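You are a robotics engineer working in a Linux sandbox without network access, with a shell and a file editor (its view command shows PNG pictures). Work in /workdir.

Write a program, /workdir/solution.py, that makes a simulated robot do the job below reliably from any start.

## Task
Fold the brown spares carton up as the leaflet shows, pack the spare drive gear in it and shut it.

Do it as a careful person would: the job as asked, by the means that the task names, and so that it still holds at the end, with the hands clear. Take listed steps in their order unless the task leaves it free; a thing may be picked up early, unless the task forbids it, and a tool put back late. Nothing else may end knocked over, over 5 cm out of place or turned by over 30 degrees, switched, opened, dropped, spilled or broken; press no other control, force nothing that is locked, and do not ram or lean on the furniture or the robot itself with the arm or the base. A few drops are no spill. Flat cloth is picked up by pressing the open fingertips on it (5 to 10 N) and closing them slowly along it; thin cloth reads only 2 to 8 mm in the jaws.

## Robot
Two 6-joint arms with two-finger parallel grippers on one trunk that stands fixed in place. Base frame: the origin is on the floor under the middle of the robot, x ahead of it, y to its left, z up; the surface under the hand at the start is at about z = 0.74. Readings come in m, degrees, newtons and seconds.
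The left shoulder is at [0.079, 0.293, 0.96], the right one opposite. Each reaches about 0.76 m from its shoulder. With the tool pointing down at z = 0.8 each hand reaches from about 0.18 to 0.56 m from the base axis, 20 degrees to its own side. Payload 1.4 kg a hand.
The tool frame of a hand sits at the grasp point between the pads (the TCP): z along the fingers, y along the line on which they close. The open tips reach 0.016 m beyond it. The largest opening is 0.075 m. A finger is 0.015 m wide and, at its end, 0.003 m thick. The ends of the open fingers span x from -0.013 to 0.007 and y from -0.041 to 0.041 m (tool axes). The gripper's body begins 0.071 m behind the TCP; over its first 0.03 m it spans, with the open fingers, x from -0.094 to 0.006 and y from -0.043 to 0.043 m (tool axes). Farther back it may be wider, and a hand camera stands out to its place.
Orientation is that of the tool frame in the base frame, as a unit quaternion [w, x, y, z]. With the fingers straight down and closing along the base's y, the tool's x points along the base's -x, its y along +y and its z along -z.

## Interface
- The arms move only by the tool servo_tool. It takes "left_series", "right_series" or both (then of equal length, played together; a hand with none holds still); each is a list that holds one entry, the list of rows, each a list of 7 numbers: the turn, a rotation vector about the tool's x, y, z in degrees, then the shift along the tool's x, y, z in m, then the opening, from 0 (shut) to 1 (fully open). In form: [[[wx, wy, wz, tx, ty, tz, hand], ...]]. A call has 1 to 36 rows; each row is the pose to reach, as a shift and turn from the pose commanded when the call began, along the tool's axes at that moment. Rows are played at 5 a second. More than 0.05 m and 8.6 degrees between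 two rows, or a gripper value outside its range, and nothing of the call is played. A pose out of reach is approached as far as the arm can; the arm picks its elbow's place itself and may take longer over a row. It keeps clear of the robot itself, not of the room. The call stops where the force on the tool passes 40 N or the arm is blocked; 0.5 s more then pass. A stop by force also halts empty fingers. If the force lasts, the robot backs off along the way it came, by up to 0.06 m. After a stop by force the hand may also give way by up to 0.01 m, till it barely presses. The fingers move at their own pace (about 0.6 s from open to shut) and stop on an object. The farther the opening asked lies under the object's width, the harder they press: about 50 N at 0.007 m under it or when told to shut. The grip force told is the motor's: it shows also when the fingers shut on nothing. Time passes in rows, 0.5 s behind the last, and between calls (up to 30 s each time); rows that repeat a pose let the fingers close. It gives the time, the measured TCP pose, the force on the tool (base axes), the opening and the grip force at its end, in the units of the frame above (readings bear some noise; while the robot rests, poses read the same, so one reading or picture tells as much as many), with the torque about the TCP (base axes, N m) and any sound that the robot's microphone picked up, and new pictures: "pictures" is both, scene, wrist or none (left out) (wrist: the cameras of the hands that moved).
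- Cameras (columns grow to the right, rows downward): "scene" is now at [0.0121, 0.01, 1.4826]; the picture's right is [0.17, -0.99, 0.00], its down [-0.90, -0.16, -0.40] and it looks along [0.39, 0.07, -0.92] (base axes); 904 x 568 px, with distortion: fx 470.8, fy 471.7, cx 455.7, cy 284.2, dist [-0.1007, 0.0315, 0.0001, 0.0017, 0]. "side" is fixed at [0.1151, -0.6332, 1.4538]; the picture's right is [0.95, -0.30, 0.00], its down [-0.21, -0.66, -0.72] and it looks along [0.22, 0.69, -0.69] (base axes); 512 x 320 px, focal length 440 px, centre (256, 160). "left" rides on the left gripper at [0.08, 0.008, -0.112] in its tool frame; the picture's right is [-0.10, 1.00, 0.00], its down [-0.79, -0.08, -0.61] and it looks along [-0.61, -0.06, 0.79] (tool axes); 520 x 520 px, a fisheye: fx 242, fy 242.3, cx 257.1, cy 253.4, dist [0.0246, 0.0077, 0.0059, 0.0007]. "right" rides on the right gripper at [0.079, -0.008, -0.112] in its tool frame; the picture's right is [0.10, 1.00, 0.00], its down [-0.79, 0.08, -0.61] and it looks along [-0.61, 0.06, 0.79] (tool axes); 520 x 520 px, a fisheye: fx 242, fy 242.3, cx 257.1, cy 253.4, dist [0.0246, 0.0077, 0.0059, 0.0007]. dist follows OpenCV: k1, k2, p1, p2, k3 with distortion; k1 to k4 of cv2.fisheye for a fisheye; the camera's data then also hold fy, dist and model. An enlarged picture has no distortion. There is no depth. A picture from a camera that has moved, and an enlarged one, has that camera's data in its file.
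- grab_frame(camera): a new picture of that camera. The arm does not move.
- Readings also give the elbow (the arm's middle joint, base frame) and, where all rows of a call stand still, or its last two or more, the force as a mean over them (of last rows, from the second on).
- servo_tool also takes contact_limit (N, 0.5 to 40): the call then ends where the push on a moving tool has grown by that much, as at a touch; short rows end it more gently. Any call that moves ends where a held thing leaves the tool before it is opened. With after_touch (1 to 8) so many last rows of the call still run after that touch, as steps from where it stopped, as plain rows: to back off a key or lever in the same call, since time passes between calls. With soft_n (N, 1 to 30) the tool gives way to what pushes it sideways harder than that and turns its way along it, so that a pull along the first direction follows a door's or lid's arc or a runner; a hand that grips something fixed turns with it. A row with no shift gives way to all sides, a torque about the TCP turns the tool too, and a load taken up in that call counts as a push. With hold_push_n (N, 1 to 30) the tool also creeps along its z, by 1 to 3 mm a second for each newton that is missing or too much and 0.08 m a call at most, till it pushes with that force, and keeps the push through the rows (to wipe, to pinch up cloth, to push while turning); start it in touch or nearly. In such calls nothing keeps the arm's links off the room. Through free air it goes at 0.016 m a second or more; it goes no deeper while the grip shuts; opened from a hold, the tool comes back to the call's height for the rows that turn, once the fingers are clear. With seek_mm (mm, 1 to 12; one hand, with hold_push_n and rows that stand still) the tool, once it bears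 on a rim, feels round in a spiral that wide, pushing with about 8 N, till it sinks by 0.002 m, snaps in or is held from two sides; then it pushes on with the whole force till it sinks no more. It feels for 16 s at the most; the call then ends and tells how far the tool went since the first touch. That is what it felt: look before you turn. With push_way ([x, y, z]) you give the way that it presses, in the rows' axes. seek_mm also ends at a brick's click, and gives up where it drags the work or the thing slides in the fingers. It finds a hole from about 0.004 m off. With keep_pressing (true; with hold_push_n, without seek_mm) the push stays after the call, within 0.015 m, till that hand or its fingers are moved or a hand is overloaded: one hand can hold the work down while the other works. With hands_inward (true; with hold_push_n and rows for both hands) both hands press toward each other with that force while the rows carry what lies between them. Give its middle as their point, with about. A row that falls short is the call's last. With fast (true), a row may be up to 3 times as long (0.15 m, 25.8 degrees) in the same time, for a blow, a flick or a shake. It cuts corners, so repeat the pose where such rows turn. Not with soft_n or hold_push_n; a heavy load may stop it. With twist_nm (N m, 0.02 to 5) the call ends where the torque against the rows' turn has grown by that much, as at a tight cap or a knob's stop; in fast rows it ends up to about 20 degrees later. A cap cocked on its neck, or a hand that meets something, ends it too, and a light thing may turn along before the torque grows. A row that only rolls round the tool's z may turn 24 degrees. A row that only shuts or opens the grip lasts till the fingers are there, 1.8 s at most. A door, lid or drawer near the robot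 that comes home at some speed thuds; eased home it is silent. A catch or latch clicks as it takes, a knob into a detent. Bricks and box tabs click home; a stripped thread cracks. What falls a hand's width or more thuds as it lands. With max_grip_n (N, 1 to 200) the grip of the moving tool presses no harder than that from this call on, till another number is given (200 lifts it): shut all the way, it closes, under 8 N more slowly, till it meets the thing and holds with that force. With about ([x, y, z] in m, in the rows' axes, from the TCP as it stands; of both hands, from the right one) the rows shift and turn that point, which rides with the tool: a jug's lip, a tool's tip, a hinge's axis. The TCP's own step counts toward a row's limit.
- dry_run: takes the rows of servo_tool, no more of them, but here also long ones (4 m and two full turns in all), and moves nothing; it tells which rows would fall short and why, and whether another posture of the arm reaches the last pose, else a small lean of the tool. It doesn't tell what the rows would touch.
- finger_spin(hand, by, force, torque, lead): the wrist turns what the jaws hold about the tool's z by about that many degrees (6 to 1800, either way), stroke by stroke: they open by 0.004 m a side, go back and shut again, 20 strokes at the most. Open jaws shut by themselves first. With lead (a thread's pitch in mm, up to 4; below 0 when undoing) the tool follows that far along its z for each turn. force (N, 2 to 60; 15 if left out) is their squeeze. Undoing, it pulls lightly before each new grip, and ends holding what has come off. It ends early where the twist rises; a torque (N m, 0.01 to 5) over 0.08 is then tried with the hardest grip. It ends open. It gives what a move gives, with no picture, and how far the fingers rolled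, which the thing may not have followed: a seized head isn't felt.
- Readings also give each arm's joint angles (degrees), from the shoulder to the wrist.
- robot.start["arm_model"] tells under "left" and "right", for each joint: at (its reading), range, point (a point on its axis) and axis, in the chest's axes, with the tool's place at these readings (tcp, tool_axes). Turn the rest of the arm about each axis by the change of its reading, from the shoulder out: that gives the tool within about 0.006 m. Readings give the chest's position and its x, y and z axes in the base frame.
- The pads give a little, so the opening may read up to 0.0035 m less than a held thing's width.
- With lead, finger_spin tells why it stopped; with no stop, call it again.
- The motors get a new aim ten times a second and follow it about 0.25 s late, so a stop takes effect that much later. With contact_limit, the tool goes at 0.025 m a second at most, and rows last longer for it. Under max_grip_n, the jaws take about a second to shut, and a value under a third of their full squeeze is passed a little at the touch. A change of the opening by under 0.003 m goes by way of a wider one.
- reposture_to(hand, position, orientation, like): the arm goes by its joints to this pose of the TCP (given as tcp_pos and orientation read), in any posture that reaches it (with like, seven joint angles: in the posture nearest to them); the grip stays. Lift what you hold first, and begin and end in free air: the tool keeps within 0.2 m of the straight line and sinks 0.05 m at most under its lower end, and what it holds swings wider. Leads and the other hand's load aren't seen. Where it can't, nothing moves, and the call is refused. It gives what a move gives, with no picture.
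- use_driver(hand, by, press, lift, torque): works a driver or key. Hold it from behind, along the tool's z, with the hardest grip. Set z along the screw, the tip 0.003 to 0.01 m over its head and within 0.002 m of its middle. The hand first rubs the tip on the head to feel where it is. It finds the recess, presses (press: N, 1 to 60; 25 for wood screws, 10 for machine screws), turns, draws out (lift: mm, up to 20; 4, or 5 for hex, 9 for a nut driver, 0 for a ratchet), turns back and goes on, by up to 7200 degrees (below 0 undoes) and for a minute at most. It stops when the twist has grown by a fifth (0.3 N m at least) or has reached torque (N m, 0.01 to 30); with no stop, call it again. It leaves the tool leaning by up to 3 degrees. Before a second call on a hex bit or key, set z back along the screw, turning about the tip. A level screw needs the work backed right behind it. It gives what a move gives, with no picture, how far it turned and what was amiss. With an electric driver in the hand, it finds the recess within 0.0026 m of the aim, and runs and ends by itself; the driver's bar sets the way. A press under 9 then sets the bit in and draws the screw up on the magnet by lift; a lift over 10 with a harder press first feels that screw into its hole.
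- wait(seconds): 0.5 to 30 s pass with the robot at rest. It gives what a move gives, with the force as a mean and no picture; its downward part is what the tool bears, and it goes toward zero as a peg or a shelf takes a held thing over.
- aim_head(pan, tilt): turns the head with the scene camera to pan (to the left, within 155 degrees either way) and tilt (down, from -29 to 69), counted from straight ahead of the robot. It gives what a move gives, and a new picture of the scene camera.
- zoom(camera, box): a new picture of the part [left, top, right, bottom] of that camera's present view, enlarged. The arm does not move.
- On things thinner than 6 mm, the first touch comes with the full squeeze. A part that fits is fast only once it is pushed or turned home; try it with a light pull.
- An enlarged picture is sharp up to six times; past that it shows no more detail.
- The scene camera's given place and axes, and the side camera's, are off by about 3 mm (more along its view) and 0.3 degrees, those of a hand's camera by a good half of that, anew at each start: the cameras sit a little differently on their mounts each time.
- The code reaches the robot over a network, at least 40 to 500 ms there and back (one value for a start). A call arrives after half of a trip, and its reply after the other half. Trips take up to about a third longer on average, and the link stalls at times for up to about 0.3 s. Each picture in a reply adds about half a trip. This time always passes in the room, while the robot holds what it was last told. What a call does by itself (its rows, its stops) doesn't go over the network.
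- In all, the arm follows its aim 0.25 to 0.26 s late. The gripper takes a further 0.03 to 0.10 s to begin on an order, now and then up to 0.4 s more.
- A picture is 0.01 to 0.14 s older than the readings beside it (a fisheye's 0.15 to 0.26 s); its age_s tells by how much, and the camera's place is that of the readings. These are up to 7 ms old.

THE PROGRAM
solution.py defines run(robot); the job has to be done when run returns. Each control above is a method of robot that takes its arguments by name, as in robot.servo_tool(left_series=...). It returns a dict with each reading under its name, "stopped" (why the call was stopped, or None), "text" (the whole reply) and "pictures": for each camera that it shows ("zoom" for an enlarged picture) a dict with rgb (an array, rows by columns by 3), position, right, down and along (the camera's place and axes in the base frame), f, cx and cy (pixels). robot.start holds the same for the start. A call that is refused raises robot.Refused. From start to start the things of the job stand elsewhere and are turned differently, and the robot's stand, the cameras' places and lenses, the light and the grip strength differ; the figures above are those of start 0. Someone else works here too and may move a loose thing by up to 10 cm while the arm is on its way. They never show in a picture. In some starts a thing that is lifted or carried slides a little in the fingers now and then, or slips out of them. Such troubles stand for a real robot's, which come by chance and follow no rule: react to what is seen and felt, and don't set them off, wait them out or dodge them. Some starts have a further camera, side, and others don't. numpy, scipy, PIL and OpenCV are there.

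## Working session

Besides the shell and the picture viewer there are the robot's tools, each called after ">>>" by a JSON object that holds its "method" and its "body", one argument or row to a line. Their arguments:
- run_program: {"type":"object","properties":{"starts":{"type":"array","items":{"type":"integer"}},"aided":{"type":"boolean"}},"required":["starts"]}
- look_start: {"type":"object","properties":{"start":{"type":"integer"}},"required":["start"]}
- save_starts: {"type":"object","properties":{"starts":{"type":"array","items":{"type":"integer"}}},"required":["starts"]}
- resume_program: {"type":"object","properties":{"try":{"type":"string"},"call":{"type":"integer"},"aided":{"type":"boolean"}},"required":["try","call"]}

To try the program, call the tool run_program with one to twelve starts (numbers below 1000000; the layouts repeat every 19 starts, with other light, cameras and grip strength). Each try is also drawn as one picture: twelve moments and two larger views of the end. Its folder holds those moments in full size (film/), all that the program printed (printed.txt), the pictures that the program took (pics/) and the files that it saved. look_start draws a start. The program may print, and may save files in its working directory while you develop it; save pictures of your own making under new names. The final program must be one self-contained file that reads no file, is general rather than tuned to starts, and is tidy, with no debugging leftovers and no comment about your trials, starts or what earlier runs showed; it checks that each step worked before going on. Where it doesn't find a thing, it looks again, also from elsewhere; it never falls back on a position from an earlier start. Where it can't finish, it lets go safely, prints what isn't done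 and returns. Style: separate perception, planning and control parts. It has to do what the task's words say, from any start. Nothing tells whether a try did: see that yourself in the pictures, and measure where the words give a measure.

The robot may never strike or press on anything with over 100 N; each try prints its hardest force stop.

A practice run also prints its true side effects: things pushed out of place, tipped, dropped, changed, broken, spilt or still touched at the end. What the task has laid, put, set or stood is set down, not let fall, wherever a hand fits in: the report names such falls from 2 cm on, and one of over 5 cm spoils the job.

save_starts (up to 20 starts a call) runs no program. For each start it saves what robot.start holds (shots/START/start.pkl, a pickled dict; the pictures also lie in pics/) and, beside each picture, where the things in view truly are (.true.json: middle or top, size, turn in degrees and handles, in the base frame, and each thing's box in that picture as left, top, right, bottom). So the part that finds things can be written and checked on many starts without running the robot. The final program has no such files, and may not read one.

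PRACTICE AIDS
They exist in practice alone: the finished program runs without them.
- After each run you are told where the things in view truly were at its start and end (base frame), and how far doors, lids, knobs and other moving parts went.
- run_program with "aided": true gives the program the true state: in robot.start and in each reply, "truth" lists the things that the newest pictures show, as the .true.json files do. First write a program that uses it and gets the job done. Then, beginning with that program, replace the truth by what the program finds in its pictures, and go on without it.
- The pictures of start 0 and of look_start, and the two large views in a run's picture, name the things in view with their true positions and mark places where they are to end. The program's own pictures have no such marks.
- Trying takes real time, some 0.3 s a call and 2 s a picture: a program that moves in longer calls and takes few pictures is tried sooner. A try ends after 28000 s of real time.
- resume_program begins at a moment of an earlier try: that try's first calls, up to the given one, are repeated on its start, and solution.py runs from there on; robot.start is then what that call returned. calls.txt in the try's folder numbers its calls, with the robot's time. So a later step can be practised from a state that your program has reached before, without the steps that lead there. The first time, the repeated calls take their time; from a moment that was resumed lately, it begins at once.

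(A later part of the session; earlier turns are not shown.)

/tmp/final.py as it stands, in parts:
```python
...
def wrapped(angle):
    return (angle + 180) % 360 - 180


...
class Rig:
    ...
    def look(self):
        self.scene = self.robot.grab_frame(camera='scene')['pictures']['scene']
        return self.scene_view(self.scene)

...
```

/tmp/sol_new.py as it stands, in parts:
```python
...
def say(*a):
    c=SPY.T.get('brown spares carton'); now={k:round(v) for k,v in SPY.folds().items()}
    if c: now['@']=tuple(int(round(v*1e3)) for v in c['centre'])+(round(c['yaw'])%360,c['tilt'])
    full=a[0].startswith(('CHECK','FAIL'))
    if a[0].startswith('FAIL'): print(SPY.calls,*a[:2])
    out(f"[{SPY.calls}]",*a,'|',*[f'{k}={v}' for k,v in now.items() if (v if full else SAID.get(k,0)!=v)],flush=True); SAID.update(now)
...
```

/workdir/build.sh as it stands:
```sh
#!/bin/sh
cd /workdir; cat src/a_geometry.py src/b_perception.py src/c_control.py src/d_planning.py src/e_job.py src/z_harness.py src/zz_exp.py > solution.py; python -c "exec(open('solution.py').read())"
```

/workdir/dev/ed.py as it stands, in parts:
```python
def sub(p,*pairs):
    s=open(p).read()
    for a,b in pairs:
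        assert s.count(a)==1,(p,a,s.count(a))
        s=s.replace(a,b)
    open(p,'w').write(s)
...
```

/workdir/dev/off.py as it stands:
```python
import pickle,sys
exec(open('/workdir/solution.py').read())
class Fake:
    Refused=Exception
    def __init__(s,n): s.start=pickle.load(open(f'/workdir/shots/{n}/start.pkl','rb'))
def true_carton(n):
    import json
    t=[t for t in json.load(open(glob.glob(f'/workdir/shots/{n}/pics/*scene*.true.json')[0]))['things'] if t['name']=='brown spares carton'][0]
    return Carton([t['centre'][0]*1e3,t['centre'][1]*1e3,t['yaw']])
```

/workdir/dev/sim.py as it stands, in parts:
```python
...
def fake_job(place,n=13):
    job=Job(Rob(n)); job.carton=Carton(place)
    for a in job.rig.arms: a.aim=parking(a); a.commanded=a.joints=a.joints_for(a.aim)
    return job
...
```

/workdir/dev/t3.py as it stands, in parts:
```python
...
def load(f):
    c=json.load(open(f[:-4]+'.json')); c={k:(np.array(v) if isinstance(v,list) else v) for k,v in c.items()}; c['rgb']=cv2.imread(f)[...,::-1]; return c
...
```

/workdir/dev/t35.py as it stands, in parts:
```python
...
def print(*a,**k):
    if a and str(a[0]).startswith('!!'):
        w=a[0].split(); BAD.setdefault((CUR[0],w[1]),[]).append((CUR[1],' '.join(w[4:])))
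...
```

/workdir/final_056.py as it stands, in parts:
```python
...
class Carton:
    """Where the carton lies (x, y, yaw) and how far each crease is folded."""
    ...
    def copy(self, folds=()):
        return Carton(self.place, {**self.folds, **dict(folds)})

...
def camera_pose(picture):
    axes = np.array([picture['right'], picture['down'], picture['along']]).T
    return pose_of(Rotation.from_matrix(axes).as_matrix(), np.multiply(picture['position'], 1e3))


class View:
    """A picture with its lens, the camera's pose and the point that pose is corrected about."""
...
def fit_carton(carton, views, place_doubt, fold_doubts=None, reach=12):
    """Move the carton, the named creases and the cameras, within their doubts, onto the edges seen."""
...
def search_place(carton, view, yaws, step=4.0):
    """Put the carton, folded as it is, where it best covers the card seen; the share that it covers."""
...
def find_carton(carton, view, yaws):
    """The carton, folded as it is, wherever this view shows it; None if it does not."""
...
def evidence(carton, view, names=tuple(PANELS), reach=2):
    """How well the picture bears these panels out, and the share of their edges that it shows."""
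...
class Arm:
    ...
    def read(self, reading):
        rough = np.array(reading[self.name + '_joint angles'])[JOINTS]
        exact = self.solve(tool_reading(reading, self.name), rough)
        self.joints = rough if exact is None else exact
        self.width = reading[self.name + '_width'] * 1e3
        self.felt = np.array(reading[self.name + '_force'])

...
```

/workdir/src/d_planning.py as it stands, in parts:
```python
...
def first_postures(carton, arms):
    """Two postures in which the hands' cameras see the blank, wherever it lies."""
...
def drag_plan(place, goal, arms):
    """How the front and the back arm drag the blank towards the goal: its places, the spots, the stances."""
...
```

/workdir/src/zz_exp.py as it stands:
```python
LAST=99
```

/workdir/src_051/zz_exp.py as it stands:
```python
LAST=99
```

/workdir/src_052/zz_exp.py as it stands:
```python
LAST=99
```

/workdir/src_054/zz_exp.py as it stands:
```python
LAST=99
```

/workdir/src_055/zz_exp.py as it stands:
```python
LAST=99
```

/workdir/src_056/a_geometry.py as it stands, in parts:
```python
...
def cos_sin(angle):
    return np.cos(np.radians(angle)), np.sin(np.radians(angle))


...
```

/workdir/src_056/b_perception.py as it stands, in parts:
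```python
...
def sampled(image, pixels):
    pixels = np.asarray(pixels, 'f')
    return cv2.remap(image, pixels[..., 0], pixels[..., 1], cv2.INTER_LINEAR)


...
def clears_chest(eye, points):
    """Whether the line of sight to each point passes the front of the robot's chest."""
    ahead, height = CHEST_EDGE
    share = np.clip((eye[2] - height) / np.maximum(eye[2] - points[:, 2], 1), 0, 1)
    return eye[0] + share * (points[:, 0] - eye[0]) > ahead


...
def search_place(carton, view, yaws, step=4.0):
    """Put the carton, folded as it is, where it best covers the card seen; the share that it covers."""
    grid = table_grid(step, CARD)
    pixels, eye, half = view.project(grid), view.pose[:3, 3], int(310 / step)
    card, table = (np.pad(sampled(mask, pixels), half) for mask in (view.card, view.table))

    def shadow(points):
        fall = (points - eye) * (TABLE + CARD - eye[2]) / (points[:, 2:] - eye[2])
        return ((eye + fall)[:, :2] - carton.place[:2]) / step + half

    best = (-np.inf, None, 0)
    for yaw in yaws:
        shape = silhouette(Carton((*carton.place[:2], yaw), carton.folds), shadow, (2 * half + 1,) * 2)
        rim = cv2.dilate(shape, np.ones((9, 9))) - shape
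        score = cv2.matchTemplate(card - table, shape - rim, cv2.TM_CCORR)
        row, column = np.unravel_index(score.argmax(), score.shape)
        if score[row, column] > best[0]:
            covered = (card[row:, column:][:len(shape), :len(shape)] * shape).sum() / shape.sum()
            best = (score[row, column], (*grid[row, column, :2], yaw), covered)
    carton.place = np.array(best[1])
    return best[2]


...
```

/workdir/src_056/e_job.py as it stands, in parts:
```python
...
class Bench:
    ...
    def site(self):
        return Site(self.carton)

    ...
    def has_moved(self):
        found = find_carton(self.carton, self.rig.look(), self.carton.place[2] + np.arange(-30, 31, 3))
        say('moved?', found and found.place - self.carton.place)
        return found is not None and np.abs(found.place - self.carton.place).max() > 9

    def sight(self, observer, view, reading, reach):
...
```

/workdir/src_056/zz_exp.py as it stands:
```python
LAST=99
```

View /workdir/runs/056_start1022/film.png

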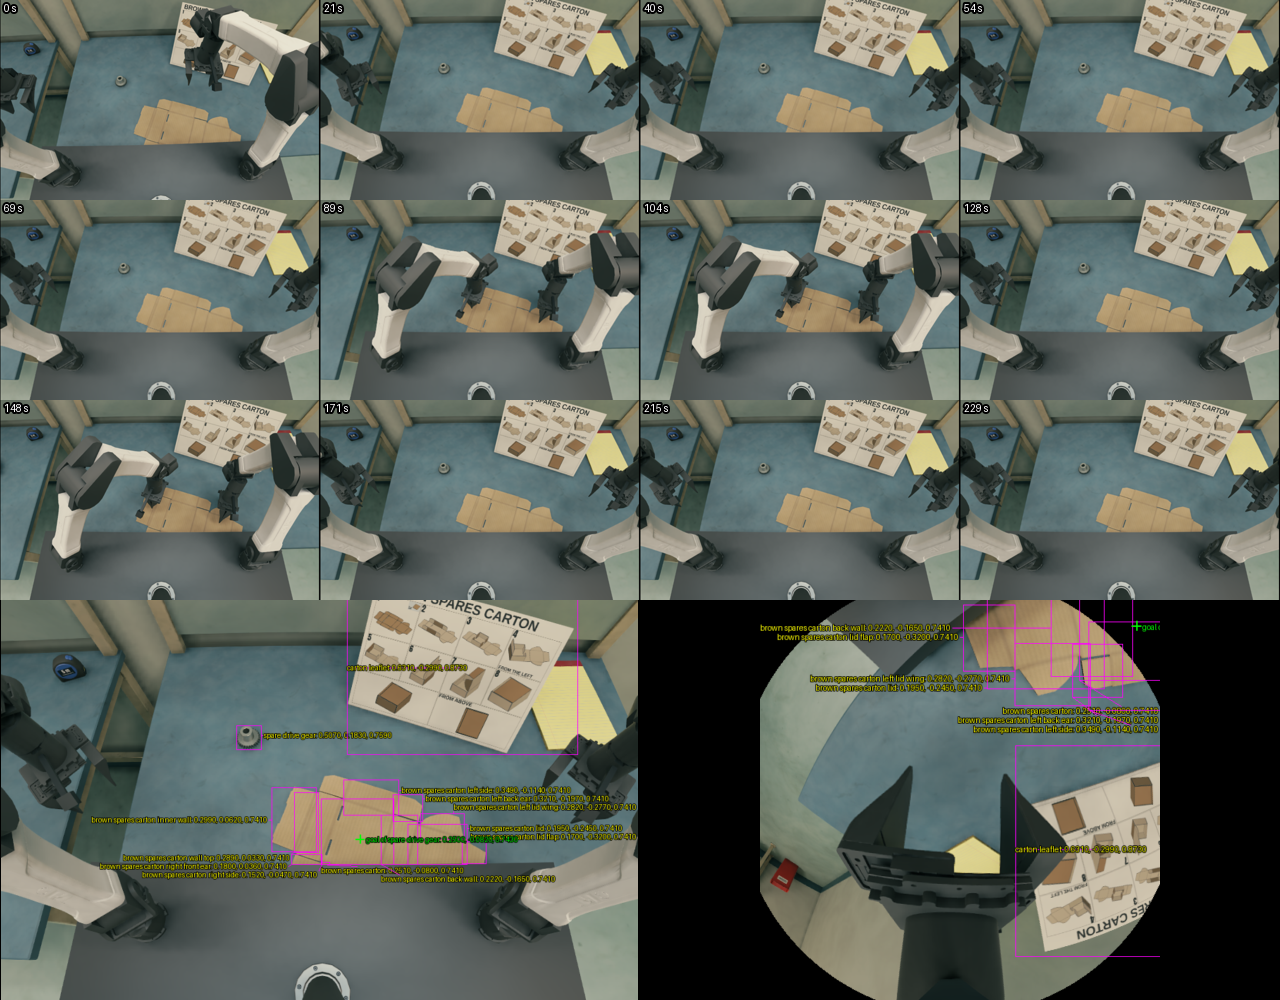

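View /workdir/runs/056_start1018/film.png

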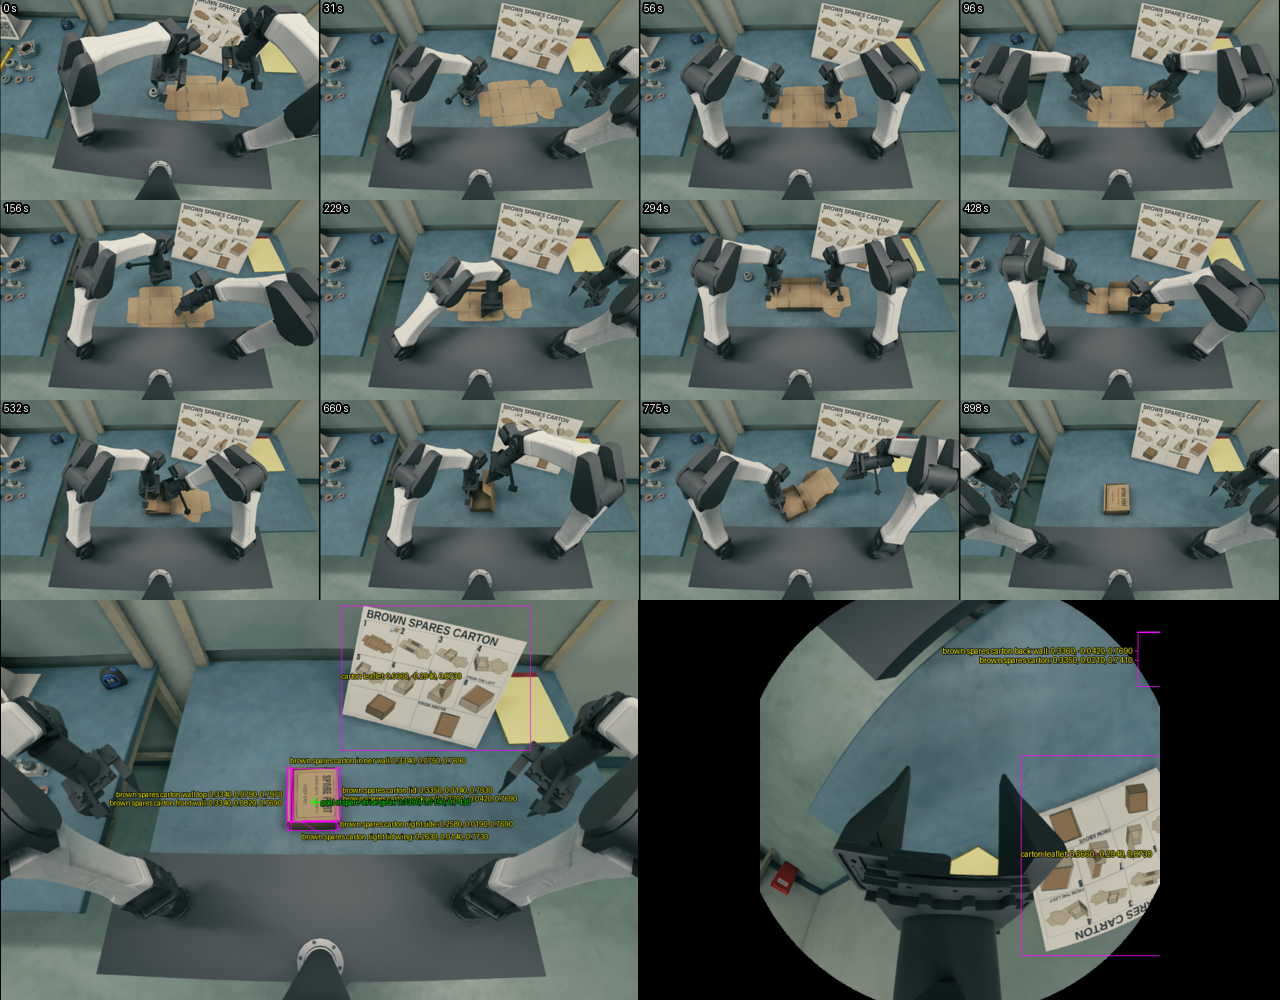

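```bash
cd /workdir; head -50 runs/056_start1022/calls.txt | cut -c1-160; for s in 1013 1018 1019 1024; do echo == $s; grep -n -i "stop" runs/056_start$s/calls.txt | cut -c1-250; done
```

```text
1 2.5 s servo_tool
2 3.5 s reposture_to
3 4.5 s reposture_to
4 5.9 s aim_head
5 6.3 s grab_frame
6 10.0 s servo_tool
7 16.3 s servo_tool
8 21.4 s servo_tool
9 22.7 s servo_tool
10 23.0 s grab_frame
11 24.8 s servo_tool
12 25.1 s zoom
13 25.6 s grab_frame
14 26.1 s grab_frame
15 29.5 s servo_tool
16 31.4 s servo_tool
17 31.7 s grab_frame
18 34.3 s servo_tool
19 36.6 s servo_tool
20 39.8 s servo_tool
21 40.1 s zoom
22 40.6 s grab_frame
23 43.9 s servo_tool
24 45.8 s servo_tool
25 46.0 s grab_frame
26 48.5 s servo_tool
27 51.0 s servo_tool
28 54.2 s servo_tool
29 54.5 s zoom
30 55.0 s grab_frame
31 58.3 s servo_tool
32 60.1 s servo_tool
33 60.5 s grab_frame
34 63.1 s servo_tool
35 65.3 s servo_tool
36 68.6 s servo_tool
37 68.9 s zoom
38 69.4 s grab_frame
39 72.7 s servo_tool
40 74.5 s servo_tool
41 74.8 s grab_frame
42 77.4 s servo_tool
43 79.8 s servo_tool
44 83.1 s servo_tool
45 83.4 s zoom
46 84.0 s grab_frame
47 87.2 s servo_tool
48 89.0 s servo_tool
49 89.4 s grab_frame
50 92.0 s servo_tool
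== 1013
== 1018
== 1019
== 1024
```

```bash
cd /workdir; ls runs/056_start1022/pics | head -30 | tr '\n' ' '; cat runs/056_start1022/pics/$(ls runs/056_start1022/pics | grep json | sed -n 12p) | head -c 700; echo; head -c 1500 dev/sim.py
```

```text
000_left.json 000_left.png 000_right.json 000_right.png 000_scene.json 000_scene.png 000_side.json 000_side.png 004_scene.json 004_scene.png 005_scene.json 005_scene.png 006_left.json 006_left.png 006_right.json 006_right.png 007_left.json 007_left.png 007_right.json 007_right.png 012_scene.json 012_scene.png 014_zoom.json 014_zoom.png 015_scene.json 015_scene.png 016_scene.json 016_scene.png 020_scene.json 020_scene.png {"position": [0.0134, 0.0, 1.4829], "right": [-0.0005, -1.0, 0.0], "down": [-0.9137, 0.0005, -0.4065], "along": [0.4065, -0.0002, -0.9137], "f": 1229.4, "cx": 260.9, "cy": 130.9, "age_s": 0.019}
exec(open('/workdir/dev/off.py').read()); exec(open('/workdir/dev/guard.py').read())
EXTRA=np.array([-1.2,-2.7,-3.,2.5,9.4,23.5,-17.5,0.,8.])
def fplay(self,rows,aims,**kw):
    tr={a:a.playable(t) for a,t in rows.items()}; n=max(map(len,tr.values())); worst=(999,); body=999; far=0; mg=(99,)
    for i in range(n):
        J={a:(tr[a][min(i,len(tr[a])-1)][0],tr[a][min(i,len(tr[a])-1)][2]) if a in tr else (a.commanded,a.aim.width) for a in self.arms}
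        worst=min(worst,gap(self.left,*J[self.left],self.right,*J[self.right],EXTRA,True))
        for a in tr:
            S=spheres(a,*J[a]); S=S[S[:,4]<5]; body=min(body,(S[:,0]-S[:,3]).min()); far=max(far,(S[:,0]+S[:,3]-np.maximum(S[:,2]-TABLE,0)*.25).max())
            m=np.minimum(J[a][0]-a.limits[:,0],a.limits[:,1]-J[a][0]); m[2]=min(m[2],J[a][0][2]-25); mg=min(mg,(m.min(),a.name[0]+str(m.argmin()+1)))
    for a in tr: a.commanded=a.joints=tr[a][-1][0]; a.width=max(2.5,tr[a][-1][2])
    for a,aim in aims.items(): a.aim=aim
    fr=[f for f in traceback.extract_stack() if f.name not in('fplay','move','swing','<module>','pl','park')][-1]
    flag='!!' if worst[0]<20 or body<165 or mg[0]<8 else '  '
    if flag=='!!' or VERB: print(f'{flag} {fr.name}:{fr.lineno} rows {n} gap {worst[0]:.0f}{worst[1:]} body {body:.0f} far {far:.0f} margin {mg[0]:.0f} {mg[1]}')
VERB=True
Rig.play=fplay
Rig.feel_for=lambda self,aims:self.move({a:[m] for a,m in aims.items()})
def say(*a): pass
class SPY:
    folds=staticmethod(lambda:{"FW":90})
class
```

```bash
cd /workdir; cat dev/off.py | head -30; cat > /tmp/t51.py <<'EOF'
import json,glob
exec(open('/workdir/final_056.py').read())
np.set_printoptions(precision=1,suppress=True,linewidth=200)
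def pic(p):
    d=json.load(open(p[:-4]+'.json')); d['rgb']=cv2.imread(p)[...,::-1]; return d
for p in sorted(glob.glob('/workdir/runs/056_start1022/pics/*_scene.png'))[2:14]:
    P=pic(p); v=View(P,camera_pose(P),camera_pose(P)[:3,3],(.5,.05))
    c=Carton((251,-80,161)); s=c.copy(); cov=search_place(s,v,c.place[2]+np.arange(-30,31,3))
    f=find_carton(c,v,c.place[2]+np.arange(-30,31,3)); k=c.copy(); fit_carton(k,[v],(20,20,5),reach=8)
    print(p[-13:],s.place,round(cov,2),f and f.place, f and np.round(evidence(f,v),2),'| kept',k.place,np.round(evidence(k,v),2))
EOF
python3 /tmp/t51.py
```

```text
import pickle,sys
exec(open('/workdir/solution.py').read())
class Fake:
    Refused=Exception
    def __init__(s,n): s.start=pickle.load(open(f'/workdir/shots/{n}/start.pkl','rb'))
def true_carton(n):
    import json
    t=[t for t in json.load(open(glob.glob(f'/workdir/shots/{n}/pics/*scene*.true.json')[0]))['things'] if t['name']=='brown spares carton'][0]
    return Carton([t['centre'][0]*1e3,t['centre'][1]*1e3,t['yaw']])
005_scene.png [272. -76. 167.] 0.66 [252.5 -78.8 161.2] [-1598.5     1. ] | kept [251.9 -78.7 161.2] [-1600.7     1. ]
012_scene.png [272. -76. 167.] 0.66 [252.5 -78.8 161.2] [-1589.6     1. ] | kept [251.9 -78.7 161.2] [-1591.9     1. ]
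015_scene.png [272. -76. 167.] 0.66 [252.5 -78.8 161.2] [-1606.2     1. ] | kept [251.9 -78.7 161.2] [-1608.5     1. ]
016_scene.png [272. -76. 167.] 0.66 [252.5 -78.8 161.2] [-1606.     1.] | kept [251.9 -78.7 161.2] [-1608.3     1. ]
020_scene.png [284. -72. 173.] 0.58 [255.9 -78.6 162.2] [-1352.7     0.5] | kept [252.8 -79.4 161.2] [-1331.7     0.6]
026_scene.png [272. -76. 167.] 0.66 [252.5 -78.8 161.2] [-1613.3     1. ] | kept [251.9 -78.7 161.2] [-1615.5     1. ]
030_scene.png [288. -72. 173.] 0.59 [254.8 -79.  161.8] [-1320.8     0.6] | kept [252.7 -79.3 161.2] [-1328.9     0.6]
036_scene.png [272. -76. 167.] 0.66 [252.5 -78.8 161.2] [-1614.     1.] | kept [251.9 -78.7 161.2] [-1616.2     1. ]
040_scene.png [284. -76. 173.] 0.58 [255.8 -78.8 162.2] [-1350.      0.5] | kept [252.8 -79.3 161.2] [-1326.3     0.6]
046_scene.png [272. -76. 167.] 0.66 [252.5 -78.8 161.2] [-1621.4     1. ] | kept [251.9 -78.7 161.2] [-1623.7     1. ]
050_scene.png [284. -72. 173.] 0.58 [255.7 -78.7 162.2] [-1346.4     0.5] | kept [252.8 -79.4 161.2] [-1322.5     0.6]
056_scene.png [272. -76. 167.] 0.66 [252.5 -78.8 161.2] [-1610.1     1. ] | kept [251.9 -78.7 161.2] [-1612.3     1. ]
```

View /workdir/runs/056_start1022/pics/020_scene.png

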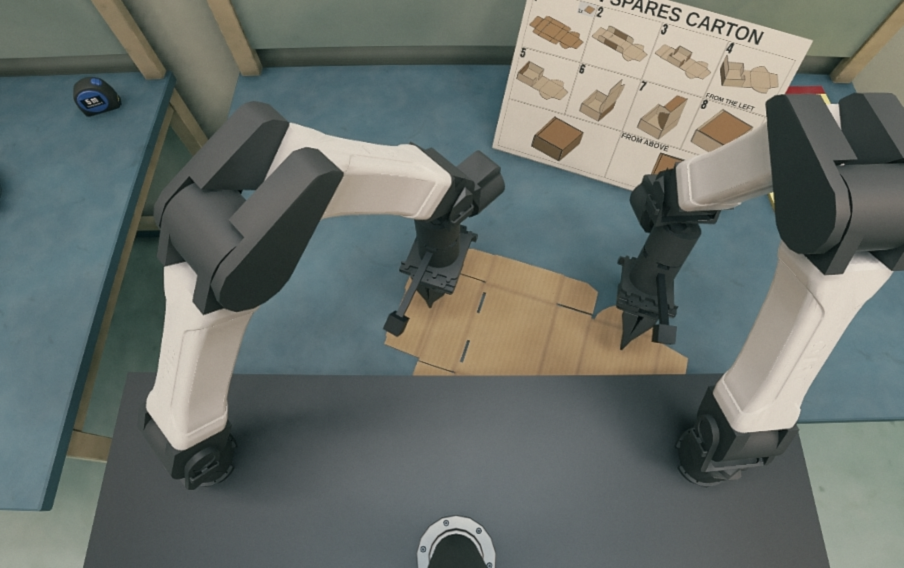

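```bash
cd /workdir; echo "LAST=2" > src/zz_exp.py; ./build.sh
```

```text
(no output)
```

>>> {"method": "run_program", "body": {
  "starts": [1022],
  "aided": true
}}

```text
start 1022: the program ran to its end; ended at 230 s after 129 calls; force stops 0; side effects: none; picture: runs/057_start1022/film.png
truly, at the start (base frame, m): brown spares carton middle [0.251, -0.08, 0.741], turned 161.0 degrees; spare drive gear middle [0.507, 0.183, 0.759], turned -136.0 degrees; brown spares carton inside top [0.25, -0.082, 0.743], turned 161.0 degrees; brown spares carton left side middle [0.349, -0.114, 0.741], turned to -0.0 degrees (shut 90.0, open 0.0); brown spares carton left back ear middle [0.321, -0.197, 0.741], turned to 0.0 degrees (shut 90.0, open 0.0); brown spares carton left front ear middle [0.377, -0.031, 0.741], turned to -0.0 degrees (shut 90.0, open 0.0); brown spares carton back wall middle [0.222, -0.165, 0.741], turned to -0.0 degrees (shut 90.0, open 0.0); brown spares carton left lid wing middle [0.282, -0.277, 0.741], turned to 0.0 degrees (shut 90.0, open 0.0); brown spares carton front wall middle [0.279, 0.004, 0.741], turned to -0.0 degrees (shut 90.0, open 0.0); brown spares carton lid middle [0.195, -0.245, 0.741], turned to -0.0 degrees (shut 90.0, open 0.0); brown spares carton wall top middle [0.289, 0.033, 0.741], turned to -0.0 degrees (shut 90.0, open 0.0); brown spares carton inner wall middle [0.299, 0.062, 0.741], turned to -0.0 degrees (shut 90.0, open 0.0); brown spares carton right side middle [0.152, -0.047, 0.741], turned to -0.0 degrees (shut 90.0, open 0.0); brown spares carton right back ear middle [0.124, -0.13, 0.741], turned to 0.0 degrees (shut 90.0, open 0.0); carton leaflet middle [0.631, -0.299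, 0.873], turned -110.0 degrees; brown spares carton lid flap middle [0.17, -0.32, 0.741], turned to -0.0 degrees (shut 90.0, open 0.0)
truly, at the end (base frame, m): brown spares carton middle [0.251, -0.08, 0.741], turned 161.0 degrees; spare drive gear middle [0.507, 0.183, 0.759], turned -136.0 degrees; brown spares carton inside top [0.25, -0.082, 0.743], turned 161.0 degrees; brown spares carton lid flap middle [0.17, -0.32, 0.741], turned to -0.0 degrees (shut 90.0, open 0.0); brown spares carton left lid wing middle [0.282, -0.277, 0.741], turned to 0.0 degrees (shut 90.0, open 0.0); brown spares carton lid middle [0.195, -0.245, 0.741], turned to -0.0 degrees (shut 90.0, open 0.0); brown spares carton left back ear middle [0.321, -0.197, 0.741], turned to 0.0 degrees (shut 90.0, open 0.0); brown spares carton right lid wing middle [0.107, -0.218, 0.741], turned to 0.0 degrees (shut 90.0, open 0.0); brown spares carton back wall middle [0.222, -0.165, 0.741], turned to -0.0 degrees (shut 90.0, open 0.0); brown spares carton left side middle [0.349, -0.114, 0.741], turned to -0.0 degrees (shut 90.0, open 0.0); brown spares carton right back ear middle [0.124, -0.13, 0.741], turned to 0.0 degrees (shut 90.0, open 0.0); carton leaflet middle [0.631, -0.299, 0.873], turned -110.0 degrees; brown spares carton inner wall middle [0.299, 0.062, 0.741], turned to -0.0 degrees (shut 90.0, open 0.0); brown spares carton wall top middle [0.289, 0.033, 0.741], turned to -0.0 degrees (shut 90.0, open 0.0); brown spares carton right front ear middle [0.18, 0.036, 0.741], turned to -0.0 degrees (shut 90.0, open 0.0); brown spares carton right side middle [0.152, -0.047, 0.741], turned to -0.0 degrees (shut 90.0, open 0.0)
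truly, parts that move: brown spares carton left side turns from 90 (shut) to 0 (open) degrees: -0 at the start, -0 to -0 on the way, -0 at the end; brown spares carton left back ear turns from 90 (shut) to 0 (open) degrees: 0 at the start, 0 to 0 on the way, 0 at the end; brown spares carton left front ear turns from 90 (shut) to 0 (open) degrees: -0 at the start, -0 to -0 on the way, -0 at the end; brown spares carton back wall turns from 90 (shut) to 0 (open) degrees: -0 at the start, -0 to -0 on the way, -0 at the end; brown spares carton left lid wing turns from 90 (shut) to 0 (open) degrees: 0 at the start, 0 to 0 on the way, 0 at the end; brown spares carton front wall turns from 90 (shut) to 0 (open) degrees: -0 at the start, -0 to -0 on the way, -0 at the end; brown spares carton lid turns from 90 (shut) to 0 (open) degrees: -0 at the start, -0 to -0 on the way, -0 at the end; brown spares carton wall top turns from 90 (shut) to 0 (open) degrees: -0 at the start, -0 to -0 on the way, -0 at the end
129 FAILED Trouble('step laying the blank ready')
end 129 228.6
```

```bash
cd /workdir; head -24 runs/057_start1022/trace.txt | cut -c1-220; cp final_056.py solution.py
```

```text
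[10] moved? [0. 0. 0.] | @=(251, -80, 741, 161, 0)
[10] misses [0.8 1.3 1.  0.9 1. ] |
[10] calibrated 5 [254.9 -73.6 161.5] |
[12] seen [254.6 -74.  161.5] 1.0  |
[13] CHECKPOINT after finding the blank call 13 t 26.7 | @=(251, -80, 741, 161, 0)
[18] moved? [33.5 11.2 11.5] |
[18] TROUBLE the blank has been moved ['slide:1688', 'slide:1563', 'require:40'] |
[22] seen [254.6 -74.  161.5] 1.0  |
[26] moved? [33.5 10.9 11.5] |
[26] TROUBLE the blank has been moved ['slide:1688', 'slide:1563', 'require:40'] |
[30] seen [254.6 -74.  161.5] 1.0  |
[34] moved? [33.8 11.1 11.5] |
[34] TROUBLE the blank has been moved ['slide:1688', 'slide:1563', 'require:40'] |
[38] seen [254.6 -74.  161.5] 1.0  |
[42] moved? [33.6 10.9 11.5] |
[42] TROUBLE the blank has been moved ['slide:1688', 'slide:1563', 'require:40'] |
[46] seen [254.6 -74.  161.5] 1.0  |
[50] moved? [33.3 10.9 11.5] |
[50] TROUBLE the blank has been moved ['slide:1688', 'slide:1563', 'require:40'] |
[54] seen [254.6 -74.  161.5] 1.0  |
[58] moved? [33.6 11.1 11.5] |
[58] TROUBLE the blank has been moved ['slide:1688', 'slide:1563', 'require:40'] |
[62] seen [254.6 -74.  161.5] 1.0  |
[66] moved? [33.4 10.8 11.5] |
```

```bash
cd /workdir; cat > /tmp/e6.py <<'EOF'
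exec(open('/workdir/dev/ed.py').read())
sub('src/b_perception.py',
("""    card, table = (np.pad(sampled(mask, pixels), half) for mask in (view.card, view.table))
""", """    in_sight = clears_chest(eye, grid.reshape(-1, 3)).reshape(grid.shape[:2])
    card, table = (np.pad(sampled(mask, pixels) * in_sight, half) for mask in (view.card, view.table))
"""))
sub('src/e_job.py',
("""        found = find_carton(self.carton, self.rig.look(), self.carton.place[2] + np.arange(-30, 31, 3))
        say('moved?', found and found.place - self.carton.place)
        return found is not None and np.abs(found.place - self.carton.place).max() > 9
""", """        \"\"\"Whether the carton shows better at another place than where it was.\"\"\"
        view = self.rig.look()
        found = find_carton(self.carton, view, self.carton.place[2] + np.arange(-30, 31, 3))
        say('moved?', found and found.place - self.carton.place)
        return (found is not None and np.abs(found.place - self.carton.place).max() > 9
                and evidence(found, view)[1] > evidence(self.carton, view)[1])
"""))
EOF
python3 /tmp/e6.py; echo "LAST=99" > src/zz_exp.py; python3 final.py /tmp/final.py; sed -i 's#/workdir/final_056.py#/tmp/final.py#' /tmp/t51.py; python3 /tmp/t51.py | head -7
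cat > /tmp/t52.py <<'EOF'
import json,glob,re
exec(open('/tmp/final.py').read())
np.set_printoptions(precision=1,suppress=True,linewidth=200)
def pic(p):
    d=json.load(open(p[:-4]+'.json')); d['rgb']=cv2.imread(p)[...,::-1]; return d
for n in range(19):
    p=glob.glob(f'/workdir/shots/{n}/pics/*scene*.png')[0]
    t=[t for t in json.load(open(p[:-4]+'.true.json'))['things'] if t['name']=='brown spares carton'][0]
    T=np.array([t['centre'][0]*1e3,t['centre'][1]*1e3,t['yaw']])
    P=pic(p); v=View(P,camera_pose(P),camera_pose(P)[:3,3],(.5,.05))
    s=Carton((340,0,180)); cov=search_place(s,v,range(0,360,3)); f=find_carton(s,v,range(0,360,3))
    d=lambda a:np.r_[a[:2]-T[:2],wrapped(a[2]-T[2])]
    print(n,T,d(s.place),round(cov,2),f and d(f.place))
EOF
python3 /tmp/t52.py
```

```text
UNDEFINED set()
2020 lines
005_scene.png [252. -80. 161.] 0.66 [252.4 -78.8 161.2] [-1600.     1.] | kept [251.9 -78.7 161.2] [-1600.7     1. ]
012_scene.png [252. -80. 161.] 0.66 [252.4 -78.8 161.2] [-1589.6     1. ] | kept [251.9 -78.7 161.2] [-1591.8     1. ]
015_scene.png [252. -80. 161.] 0.66 [252.4 -78.8 161.2] [-1606.2     1. ] | kept [251.9 -78.7 161.2] [-1608.4     1. ]
016_scene.png [252. -80. 161.] 0.66 [252.4 -78.8 161.2] [-1606.     1.] | kept [251.9 -78.7 161.2] [-1608.3     1. ]
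020_scene.png [252. -80. 161.] 0.58 [252.7 -79.3 161.2] [-1329.2     0.6] | kept [252.4 -79.2 161.2] [-1330.      0.6]
026_scene.png [252. -80. 161.] 0.66 [252.4 -78.8 161.2] [-1613.3     1. ] | kept [251.9 -78.7 161.2] [-1615.5     1. ]
030_scene.png [252. -80. 161.] 0.59 [252.7 -79.3 161.2] [-1327.3     0.6] | kept [252.4 -79.1 161.2] [-1327.6     0.6]
0 [ 260.   -2. -152.] [ 0. -2. -1.] 0.74 [-0.2 -2.4  0.4]
1 [ 362. -127.  160.] [-2. -1. -1.] 0.95 [-3.  -2.8 -0.6]
2 [ 419. -180.  171.] [1. 4. 0.] 0.96 [-0.  3. -0.]
3 [ 375. -249.  142.] [-3.  1. -1.] 0.93 [-3.7  0.9  0.1]
4 [289. -92. 165.] [3. 0. 0.] 0.82 [1.9 2.1 0.5]
5 [ 300. -204. -176.] [ 8. -4. -1.] 0.93 [ 4.7 -1.2  0.5]
6 [ 318. -170. -164.] [ 2.  6. -1.] 0.94 [0.7 7.  0.2]
7 [ 403. -136. -160.] [1. 0. 1.] 0.93 [-0.3  0.1  0.2]
8 [ 360.   -5. -156.] [0. 9. 0.] 0.87 [ 3.8  8.5 -0.6]
9 [ 338.  -97. -171.] [6. 1. 0.] 0.96 [ 4.5 -0.1 -0.1]
10 [ 405. -114. -167.] [ 3. -2. -1.] 0.9 [-0.7 -0.1  0.3]
11 [ 333. -169. -174.] [-5.  1.  0.] 0.94 [-7.   0.4 -0.1]
12 [431. -55. 166.] [1. 3. 2.] 0.96 [1.1 1.1 0.7]
13 [ 319.  -48. -177.] [-3. -4.  0.] 0.84 [-6.  -2.4 -0.3]
14 [ 383.  -90. -141.] [-3.  2.  0.] 0.88 [-2.9  1.6  0.3]
15 [251. -80. 161.] [-3.  4.  1.] 0.64 [-3.4  2.4 -0. ]
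16 [ 395. -248.   28.] [ 1.  4. -1.] 0.95 [0.4 7.1 0.3]
17 [ 334. -105. -175.] [2. 1. 1.] 0.97 [ 2.  -0.2  0.3]
18 [304. -43. 147.] [ 0. -1.  0.] 0.82 [-3.1 -1.3  0.7]
```

```bash
cd /workdir; ./build.sh; cat > /tmp/t53.py <<'EOF'
exec(open('/workdir/dev/sim.py').read())
VERB=False
L=[(260,-2,-152),(362,-127,160),(419,-180,171),(375,-249,142),(289,-92,165),(300,-204,-176),(318,-170,-164),(403,-136,-160),(360,-5,-156),(338,-97,-171),(405,-114,-167),(333,-169,-174),(431,-55,166),(319,-48,-177),(383,-90,-141),(251,-80,161),(395,-248,28),(334,-105,-175),(304,-43,147)]
rng=np.random.default_rng(0); bad=0; n=0
job=fake_job([300,0,180])
for i,p in enumerate(L):
    for k in range(5):
        a=rng.uniform(0,360); d=0 if k==0 else rng.uniform(60,100)
        place=np.array(p,float)+np.r_[d*np.array(cos_sin(a)),0 if k==0 else rng.uniform(-15,15)]; p0=place.copy()
        job.carton=Carton(place); goal=np.array([300,0,90+90*job.site.near]); steps=0; n+=1
        ok=all(len(x)==2 for x in first_postures(job.carton,job.rig.arms))
        try:
            while np.abs(np.r_[(place-goal)[:2],wrapped(place[2]-goal[2])*3]).max()>8 and steps<7:
                places,plan=drag_plan(place,goal,(job.front,job.back)); place=place+.9*(places[-1]-places[0]); steps+=1
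            if steps>4 or not ok: print(i,k,p0,'steps',steps,ok)
        except Trouble as t: bad+=1; print(i,k,p0,place,t,ok)
print(bad,n)
EOF
timeout 550 python3 /tmp/t53.py; grep -h "moved?" runs/05[0-5]*/trace.txt | awk -F'[][]' '{split($4,a," "); if (a[1]*a[1]+a[2]*a[2]>80) print}' | head; grep "gear near" runs/0[45]*/trace.txt | python3 -c "
import sys,re
for l in sys.stdin:
    v=re.findall(r'\[\s*(-?[\d.]+)\s+(-?[\d.]+)\s*\]',l)
    if len(v)<2 or abs(float(v[0][0])-float(v[1][0]))+abs(float(v[0][1])-float(v[1][1]))>15: print(l[:170].strip())
"; grep -l "slipped" runs/0[45]*/trace.txt | wc -l
```

```text
3 4 [ 420.4 -328.4  134.2] [ 420.4 -328.4  134.2] the blank lies where the hands cannot take it True
4 2 [201.6 -63.8 156.9] [201.6 -63.8 156.9] the blank lies where the hands cannot take it True
15 2 [ 189.5 -119.   151.6] [ 189.5 -119.   151.6] the blank lies where the hands cannot take it True
15 4 [ 172.1 -139.   148.2] [ 172.1 -139.   148.2] the blank lies where the hands cannot take it True
18 2 [204.7 -36.  137.5] [204.7 -36.  137.5] the blank lies where the hands cannot take it True
5 95
runs/049_start13/trace.txt:[15] gear near [292.5 346.5] [284.5 354.5] 191 0 gear [301. 349. 759.] t0 |
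runs/051_start16/trace.txt:[15] gear near [256.5  42. ] [298.5  97. ] 127 0 gear [289.  96. 759.] t0 |
runs/054_start13/trace.txt:[17] gear near [292.5 346.5] [230.5 346.5] 191 0 gear [247. 341. 759.] t0 |
runs/055_start13/trace.txt:[17] gear near [292.5 346.5] [284.5 354.5] 191 0 gear [301. 349. 759.] t0 |
3
```

```bash
cd /workdir; grep -h "slipped" runs/0[45]*/trace.txt | cut -c1-170 | sort | uniq -c | head; grep -l "slipped" runs/0[45]*/trace.txt; for f in runs/05[45]*/trace.txt; do echo $f $(grep -h "gripped\|carried\|\] set " $f | sed 's/|.*//; s/\[[0-9]*\] //' | awk '{if($1=="set") printf "%s %s %s %s %s; ", $1,$3,$4,$5,$NF; else printf "%s %.1f; ", $1,$2}'); done | cut -c6-200; grep -h -B2 "cut short" runs/055_start{6,7}/trace.txt | cut -c1-240
```

```text
      1 [211] TROUBLE a thing slipped out of the fingers ['roll_front_wall:1687', 'work:821', 'move:806', 'play:1954', 'play:790', 'cut_short:801'] | LFE=90 RFE=90 LS=86 RS=86 FW
      1 [241] TROUBLE a thing slipped out of the fingers ['roll_front_wall:1767', 'move:826', 'play:2031', 'play:810', 'cut_short:821'] | LFE=88 RFE=88 LS=80 RS=81 FW=84 WT=-1 IW
      1 [378] TROUBLE a thing slipped out of the fingers ['close_lid:1861', 'move:806', 'play:1954', 'play:790', 'cut_short:801'] | LBE=67 RBE=70 BW=0 LID=16 FL=56 @=(332, 160, 7
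runs/049_start15/trace.txt
runs/049_start3/trace.txt
runs/052_start13/trace.txt
054_start0/trace.txt
054_start11/trace.txt gripped 29.5; carried 29.5; set [491. 317. 759.] t0; gripped 29.7; carried 29.5; set [341. 18. 762.] t0;
054_start13/trace.txt gripped 29.5; carried 29.5; set [504. 305. 759.] t0; gripped 29.5; carried 29.5; set [353. 18. 762.] t0;
054_start15/trace.txt gripped 29.7; carried 29.7; set [345. 7. 762.] t0;
054_start16/trace.txt gripped 29.4; carried 29.4; set [465. 311. 759.] t0; gripped 29.4; carried 29.4; set [329. 6. 762.] t0;
054_start18/trace.txt gripped 29.4; carried 29.4; set [338. 16. 762.] t0;
054_start3/trace.txt gripped 29.6; carried 29.6; set [480. 311. 759.] t0; gripped 29.6; carried 29.6; set [341. 16. 762.] t0;
054_start4/trace.txt gripped 29.4; carried 29.4; set [486. 315. 759.] t0;
055_start0/trace.txt gripped 29.4; carried 29.4; set [342. 21. 762.] t0;
055_start1/trace.txt gripped 29.6; carried 29.6; set [493. 318. 759.] t0; gripped 29.6; carried 29.2; set [343. 22. 762.] t0;
055_start10/trace.txt gripped 29.6; carried 29.6; set [497. 311. 759.] t0; gripped 29.6; carried 29.6; set [342. 14. 762.] t0;
055_start13/trace.txt gripped 29.5; carried 29.5; set [503. 304. 759.] t0; gripped 29.5; carried 29.5; set [356. 18. 762.] t0;
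055_start18/trace.txt gripped 29.0; carried 29.0; set [338. 16. 762.] t0;
055_start2/trace.txt gripped 29.4; carried 29.4; set [493. 311. 759.] t0; gripped 29.8; carried 29.4; set [340. 17. 762.] t0;
055_start4/trace.txt gripped 29.4; carried 29.4; set [485. 315. 759.] t0; gripped 29.4; carried 29.4; set [349. 29. 762.] t0;
055_start5/trace.txt gripped 29.5; carried 29.5; set [491. 308. 759.] t0; gripped 29.5; carried 29.5; set [344. 14. 762.] t0;
055_start6/trace.txt gripped 29.4; carried 29.4; set [505. 300. 759.] t0; gripped 29.4; carried 29.4; set [343. 8. 762.] t0;
055_start7/trace.txt gripped 29.8; carried 29.8; set [337. 20. 762.] t0;
055_start8/trace.txt gripped 29.5; carried 29.5; set [350. 23. 762.] t0;
055_start9/trace.txt gripped 29.4; carried 29.4; set [492. 310. 759.] t0; gripped 29.4; carried 29.4; set [348. 17. 762.] t0;
[64] shut 56.3 60.0 [ 1.3 -1.2 23.5] | @=(302, -10, 742, 180, 0)
  NOTE 65 stopped in row 7 (left hand): the force on the tool passed its limit at 40 N (the readings are from after the stop); the commanded pose is now the measured one ['stopped in row 7 (left hand): the force on the tool passed its limit
[65] TROUBLE a move was cut short ['pinch:1720', 'pinch:1708', 'move:833', 'play:2087', 'play:815', 'cut_short:829'] | LS=12 @=(300, -11, 741, 180, 0)
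--
[212] seen [340.3   2.2 179.8] 0.97 IW~19 | LFE=86 WT=0 IW=19 @=(340, 7, 742, 181, 0)
  NOTE 214 stopped in row 9 (right hand): the force on the tool passed its limit at 40 N (the readings are from after the stop); the commanded pose is now the measured one ['stopped in row 9 (right hand): the force on the tool passed its li
[214] TROUBLE a move was cut short ['roll_front_wall:1802', 'hold:1577', 'move:833', 'play:2087', 'play:815', 'cut_short:829'] | RBE=85 @=(340, 13, 741, 181, 0)
```

```bash
cd /workdir; for s in 1013 1018 1019 1024; do echo == $s $(grep reposture runs/056_start$s/calls.txt | tr '\n' ' '); done; grep -h "CHECKPOINT" runs/055_start7/trace.txt | cut -d'|' -f1; sed -n '/\[205\]/,/\[232\]/p' runs/055_start7/trace.txt | cut -c1-200; grep -h "held tip" runs/05[45]*/trace.txt | cut -c1-130
```

```text
== 1013 2 3.5 s reposture_to 3 4.3 s reposture_to 76 137.6 s reposture_to 77 138.3 s reposture_to 239 546.0 s reposture_to 252 574.1 s reposture_to
== 1018 2 4.1 s reposture_to 3 5.0 s reposture_to 77 147.4 s reposture_to 78 148.3 s reposture_to
== 1019 2 3.9 s reposture_to 3 4.9 s reposture_to 233 595.7 s reposture_to 246 627.1 s reposture_to 271 687.0 s reposture_to 272 688.1 s reposture_to
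== 1024 2 3.0 s reposture_to 3 3.8 s reposture_to 212 502.2 s reposture_to 213 503.1 s reposture_to
[13] CHECKPOINT after finding the blank call 13 t 21.9 
[48] CHECKPOINT after laying the blank ready call 48 t 80.5 
[78] CHECKPOINT after raising the far side call 78 t 156.3 
[138] CHECKPOINT after raising the near side call 138 t 283.8 
[171] CHECKPOINT after folding the front ears in call 171 t 381.2 
[193] CHECKPOINT after folding the back ears in call 193 t 462.9 
[256] CHECKPOINT after raising the front wall and rolling it over call 256 t 604.9 
[294] CHECKPOINT after raising the back wall call 294 t 690.2 
[323] CHECKPOINT after folding the wings in call 323 t 792.0 
[338] CHECKPOINT after folding the flap in call 338 t 836.6 
[350] CHECKPOINT after packing the gear call 350 t 859.3 
[376] CHECKPOINT after shutting the lid call 376 t 932.3 
[209] held tip [ 5.6 17.3 -0.1] off [-1.2  3.7 -0.7] F [-0.5  8.1 29. ] w 0.0 | LS=82 @=(339, 13, 741, 181, 0)
[219] held tip [ 5.5 16.7 -1.4] off [-1.4  3.1 -2. ] F [ 0.   6.9 27.9] w 0.0 | RBE=85 @=(344, 14, 741, 180, 0)
[206] held tip [ 3.  17.2 -0.6] off [-3.7  3.6 -1.3] F [-0.7  7.  26.4] w 0.0 | LBE=85 IW=23 @=(352, 8, 741, 180, 0)
[212] held tip [ 6.6 18.7 -0.9] off [-0.2  4.7 -1.5] F [ 0.7  6.  26.9] w 0.6 | @=(343, -5, 741, 179, 0)
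[225] held tip [ 3.8 18.6 -1.9] off [-3.   4.8 -2.5] F [ 0.2  6.9 24.5] w 0.0 | @=(330, -6, 741, 1, 0)
[227] held tip [ 6.6 17.1 -0.7] off [-0.3  3.5 -1.4] F [ 1.2  7.2 27.6] w 0.0 | @=(345, 8, 741, 178, 0)
[253] held tip [ 5.  18.   0.1] off [-1.7  4.3 -0.6] F [-0.3  8.5 28.3] w 0.0 | @=(341, 10, 741, 180, 0)
[213] held tip [ 5.1 17.3 -0.4] off [-1.8  3.6 -1. ] F [ 0.9  8.8 29.3] w 0.0 | LS=82 RS=85 @=(348, 21, 741, 182, 0)
[235] held tip [ 6.  16.7  0.6] off [-0.8  3.1 -0.3] F [ 0.3  6.6 25.8] w 0.0 | @=(342, 15, 741, 181, 0)
[234] held tip [ 4.  16.6  1.2] off [-2.9  2.9  0.3] F [ 1.6  7.6 26.5] w 0.0 | @=(344, 13, 741, 180, 0)
[203] held tip [ 7.9 18.4 -0.4] off [ 0.8  4.6 -1.2] F [ 2.1  5.6 24.8] w 0.0 | @=(344, 4, 741, 179, 0)
[224] held tip [ 5.4 18.6 -0.2] off [-1.4  4.9 -1. ] F [ 1.1  8.4 24.7] w 0.0 | RS=84 @=(352, 5, 741, 179, 0)
[226] held tip [ 7.3 14.2  0.6] off [ 0.3  0.8 -0.4] F [-0.1  4.  22.2] w 0.0 | @=(345, 2, 741, 179, 0)
[226] held tip [ 4.4 17.8  1.2] off [-2.4  4.1  0.3] F [-0.7  7.7 27.5] w 0.0 | RBE=85 @=(341, 5, 741, 180, 0)
[214] held tip [ 5.3 16.5  0.8] off [-1.6  2.9 -0. ] F [ 1.   5.5 23.1] w 0.0 | @=(347, 20, 741, 182, 0)
[203] held tip [ 4.8 16.6  0.4] off [-1.9  2.9 -0.4] F [-0.4  5.1 23.9] w 0.0 | LS=82 @=(343, 10, 741, 181, 0)
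[234] held tip [ 4.2 18.2 -0.4] off [-2.5  4.5 -1.3] F [ 0.3  7.9 25.5] w 0.0 | LBE=85 @=(348, 4, 741, 179, 0)
[222] held tip [ 5.3 17.6  0.1] off [-1.6  4.  -0.8] F [ 0.6  5.2 20.8] w 0.0 | @=(340, 17, 741, 181, 0)
[235] held tip [ 4.4 16.9  0.4] off [-2.4  3.1 -0.5] F [ 0.1  6.  25.1] w 0.0 | LS=83 @=(344, 9, 741, 181, 0)
[212] held tip [ 5.2 16.   0.2] off [-1.7  2.4 -0.7] F [ 1.6  5.  25. ] w 0.0 | @=(347, 8, 741, 180, 0)
```

```bash
cd /workdir; python3 final.py; cp solution.py final_058.py; rm -rf src_058; cp -r src src_058
```

```text
UNDEFINED set()
2020 lines
```

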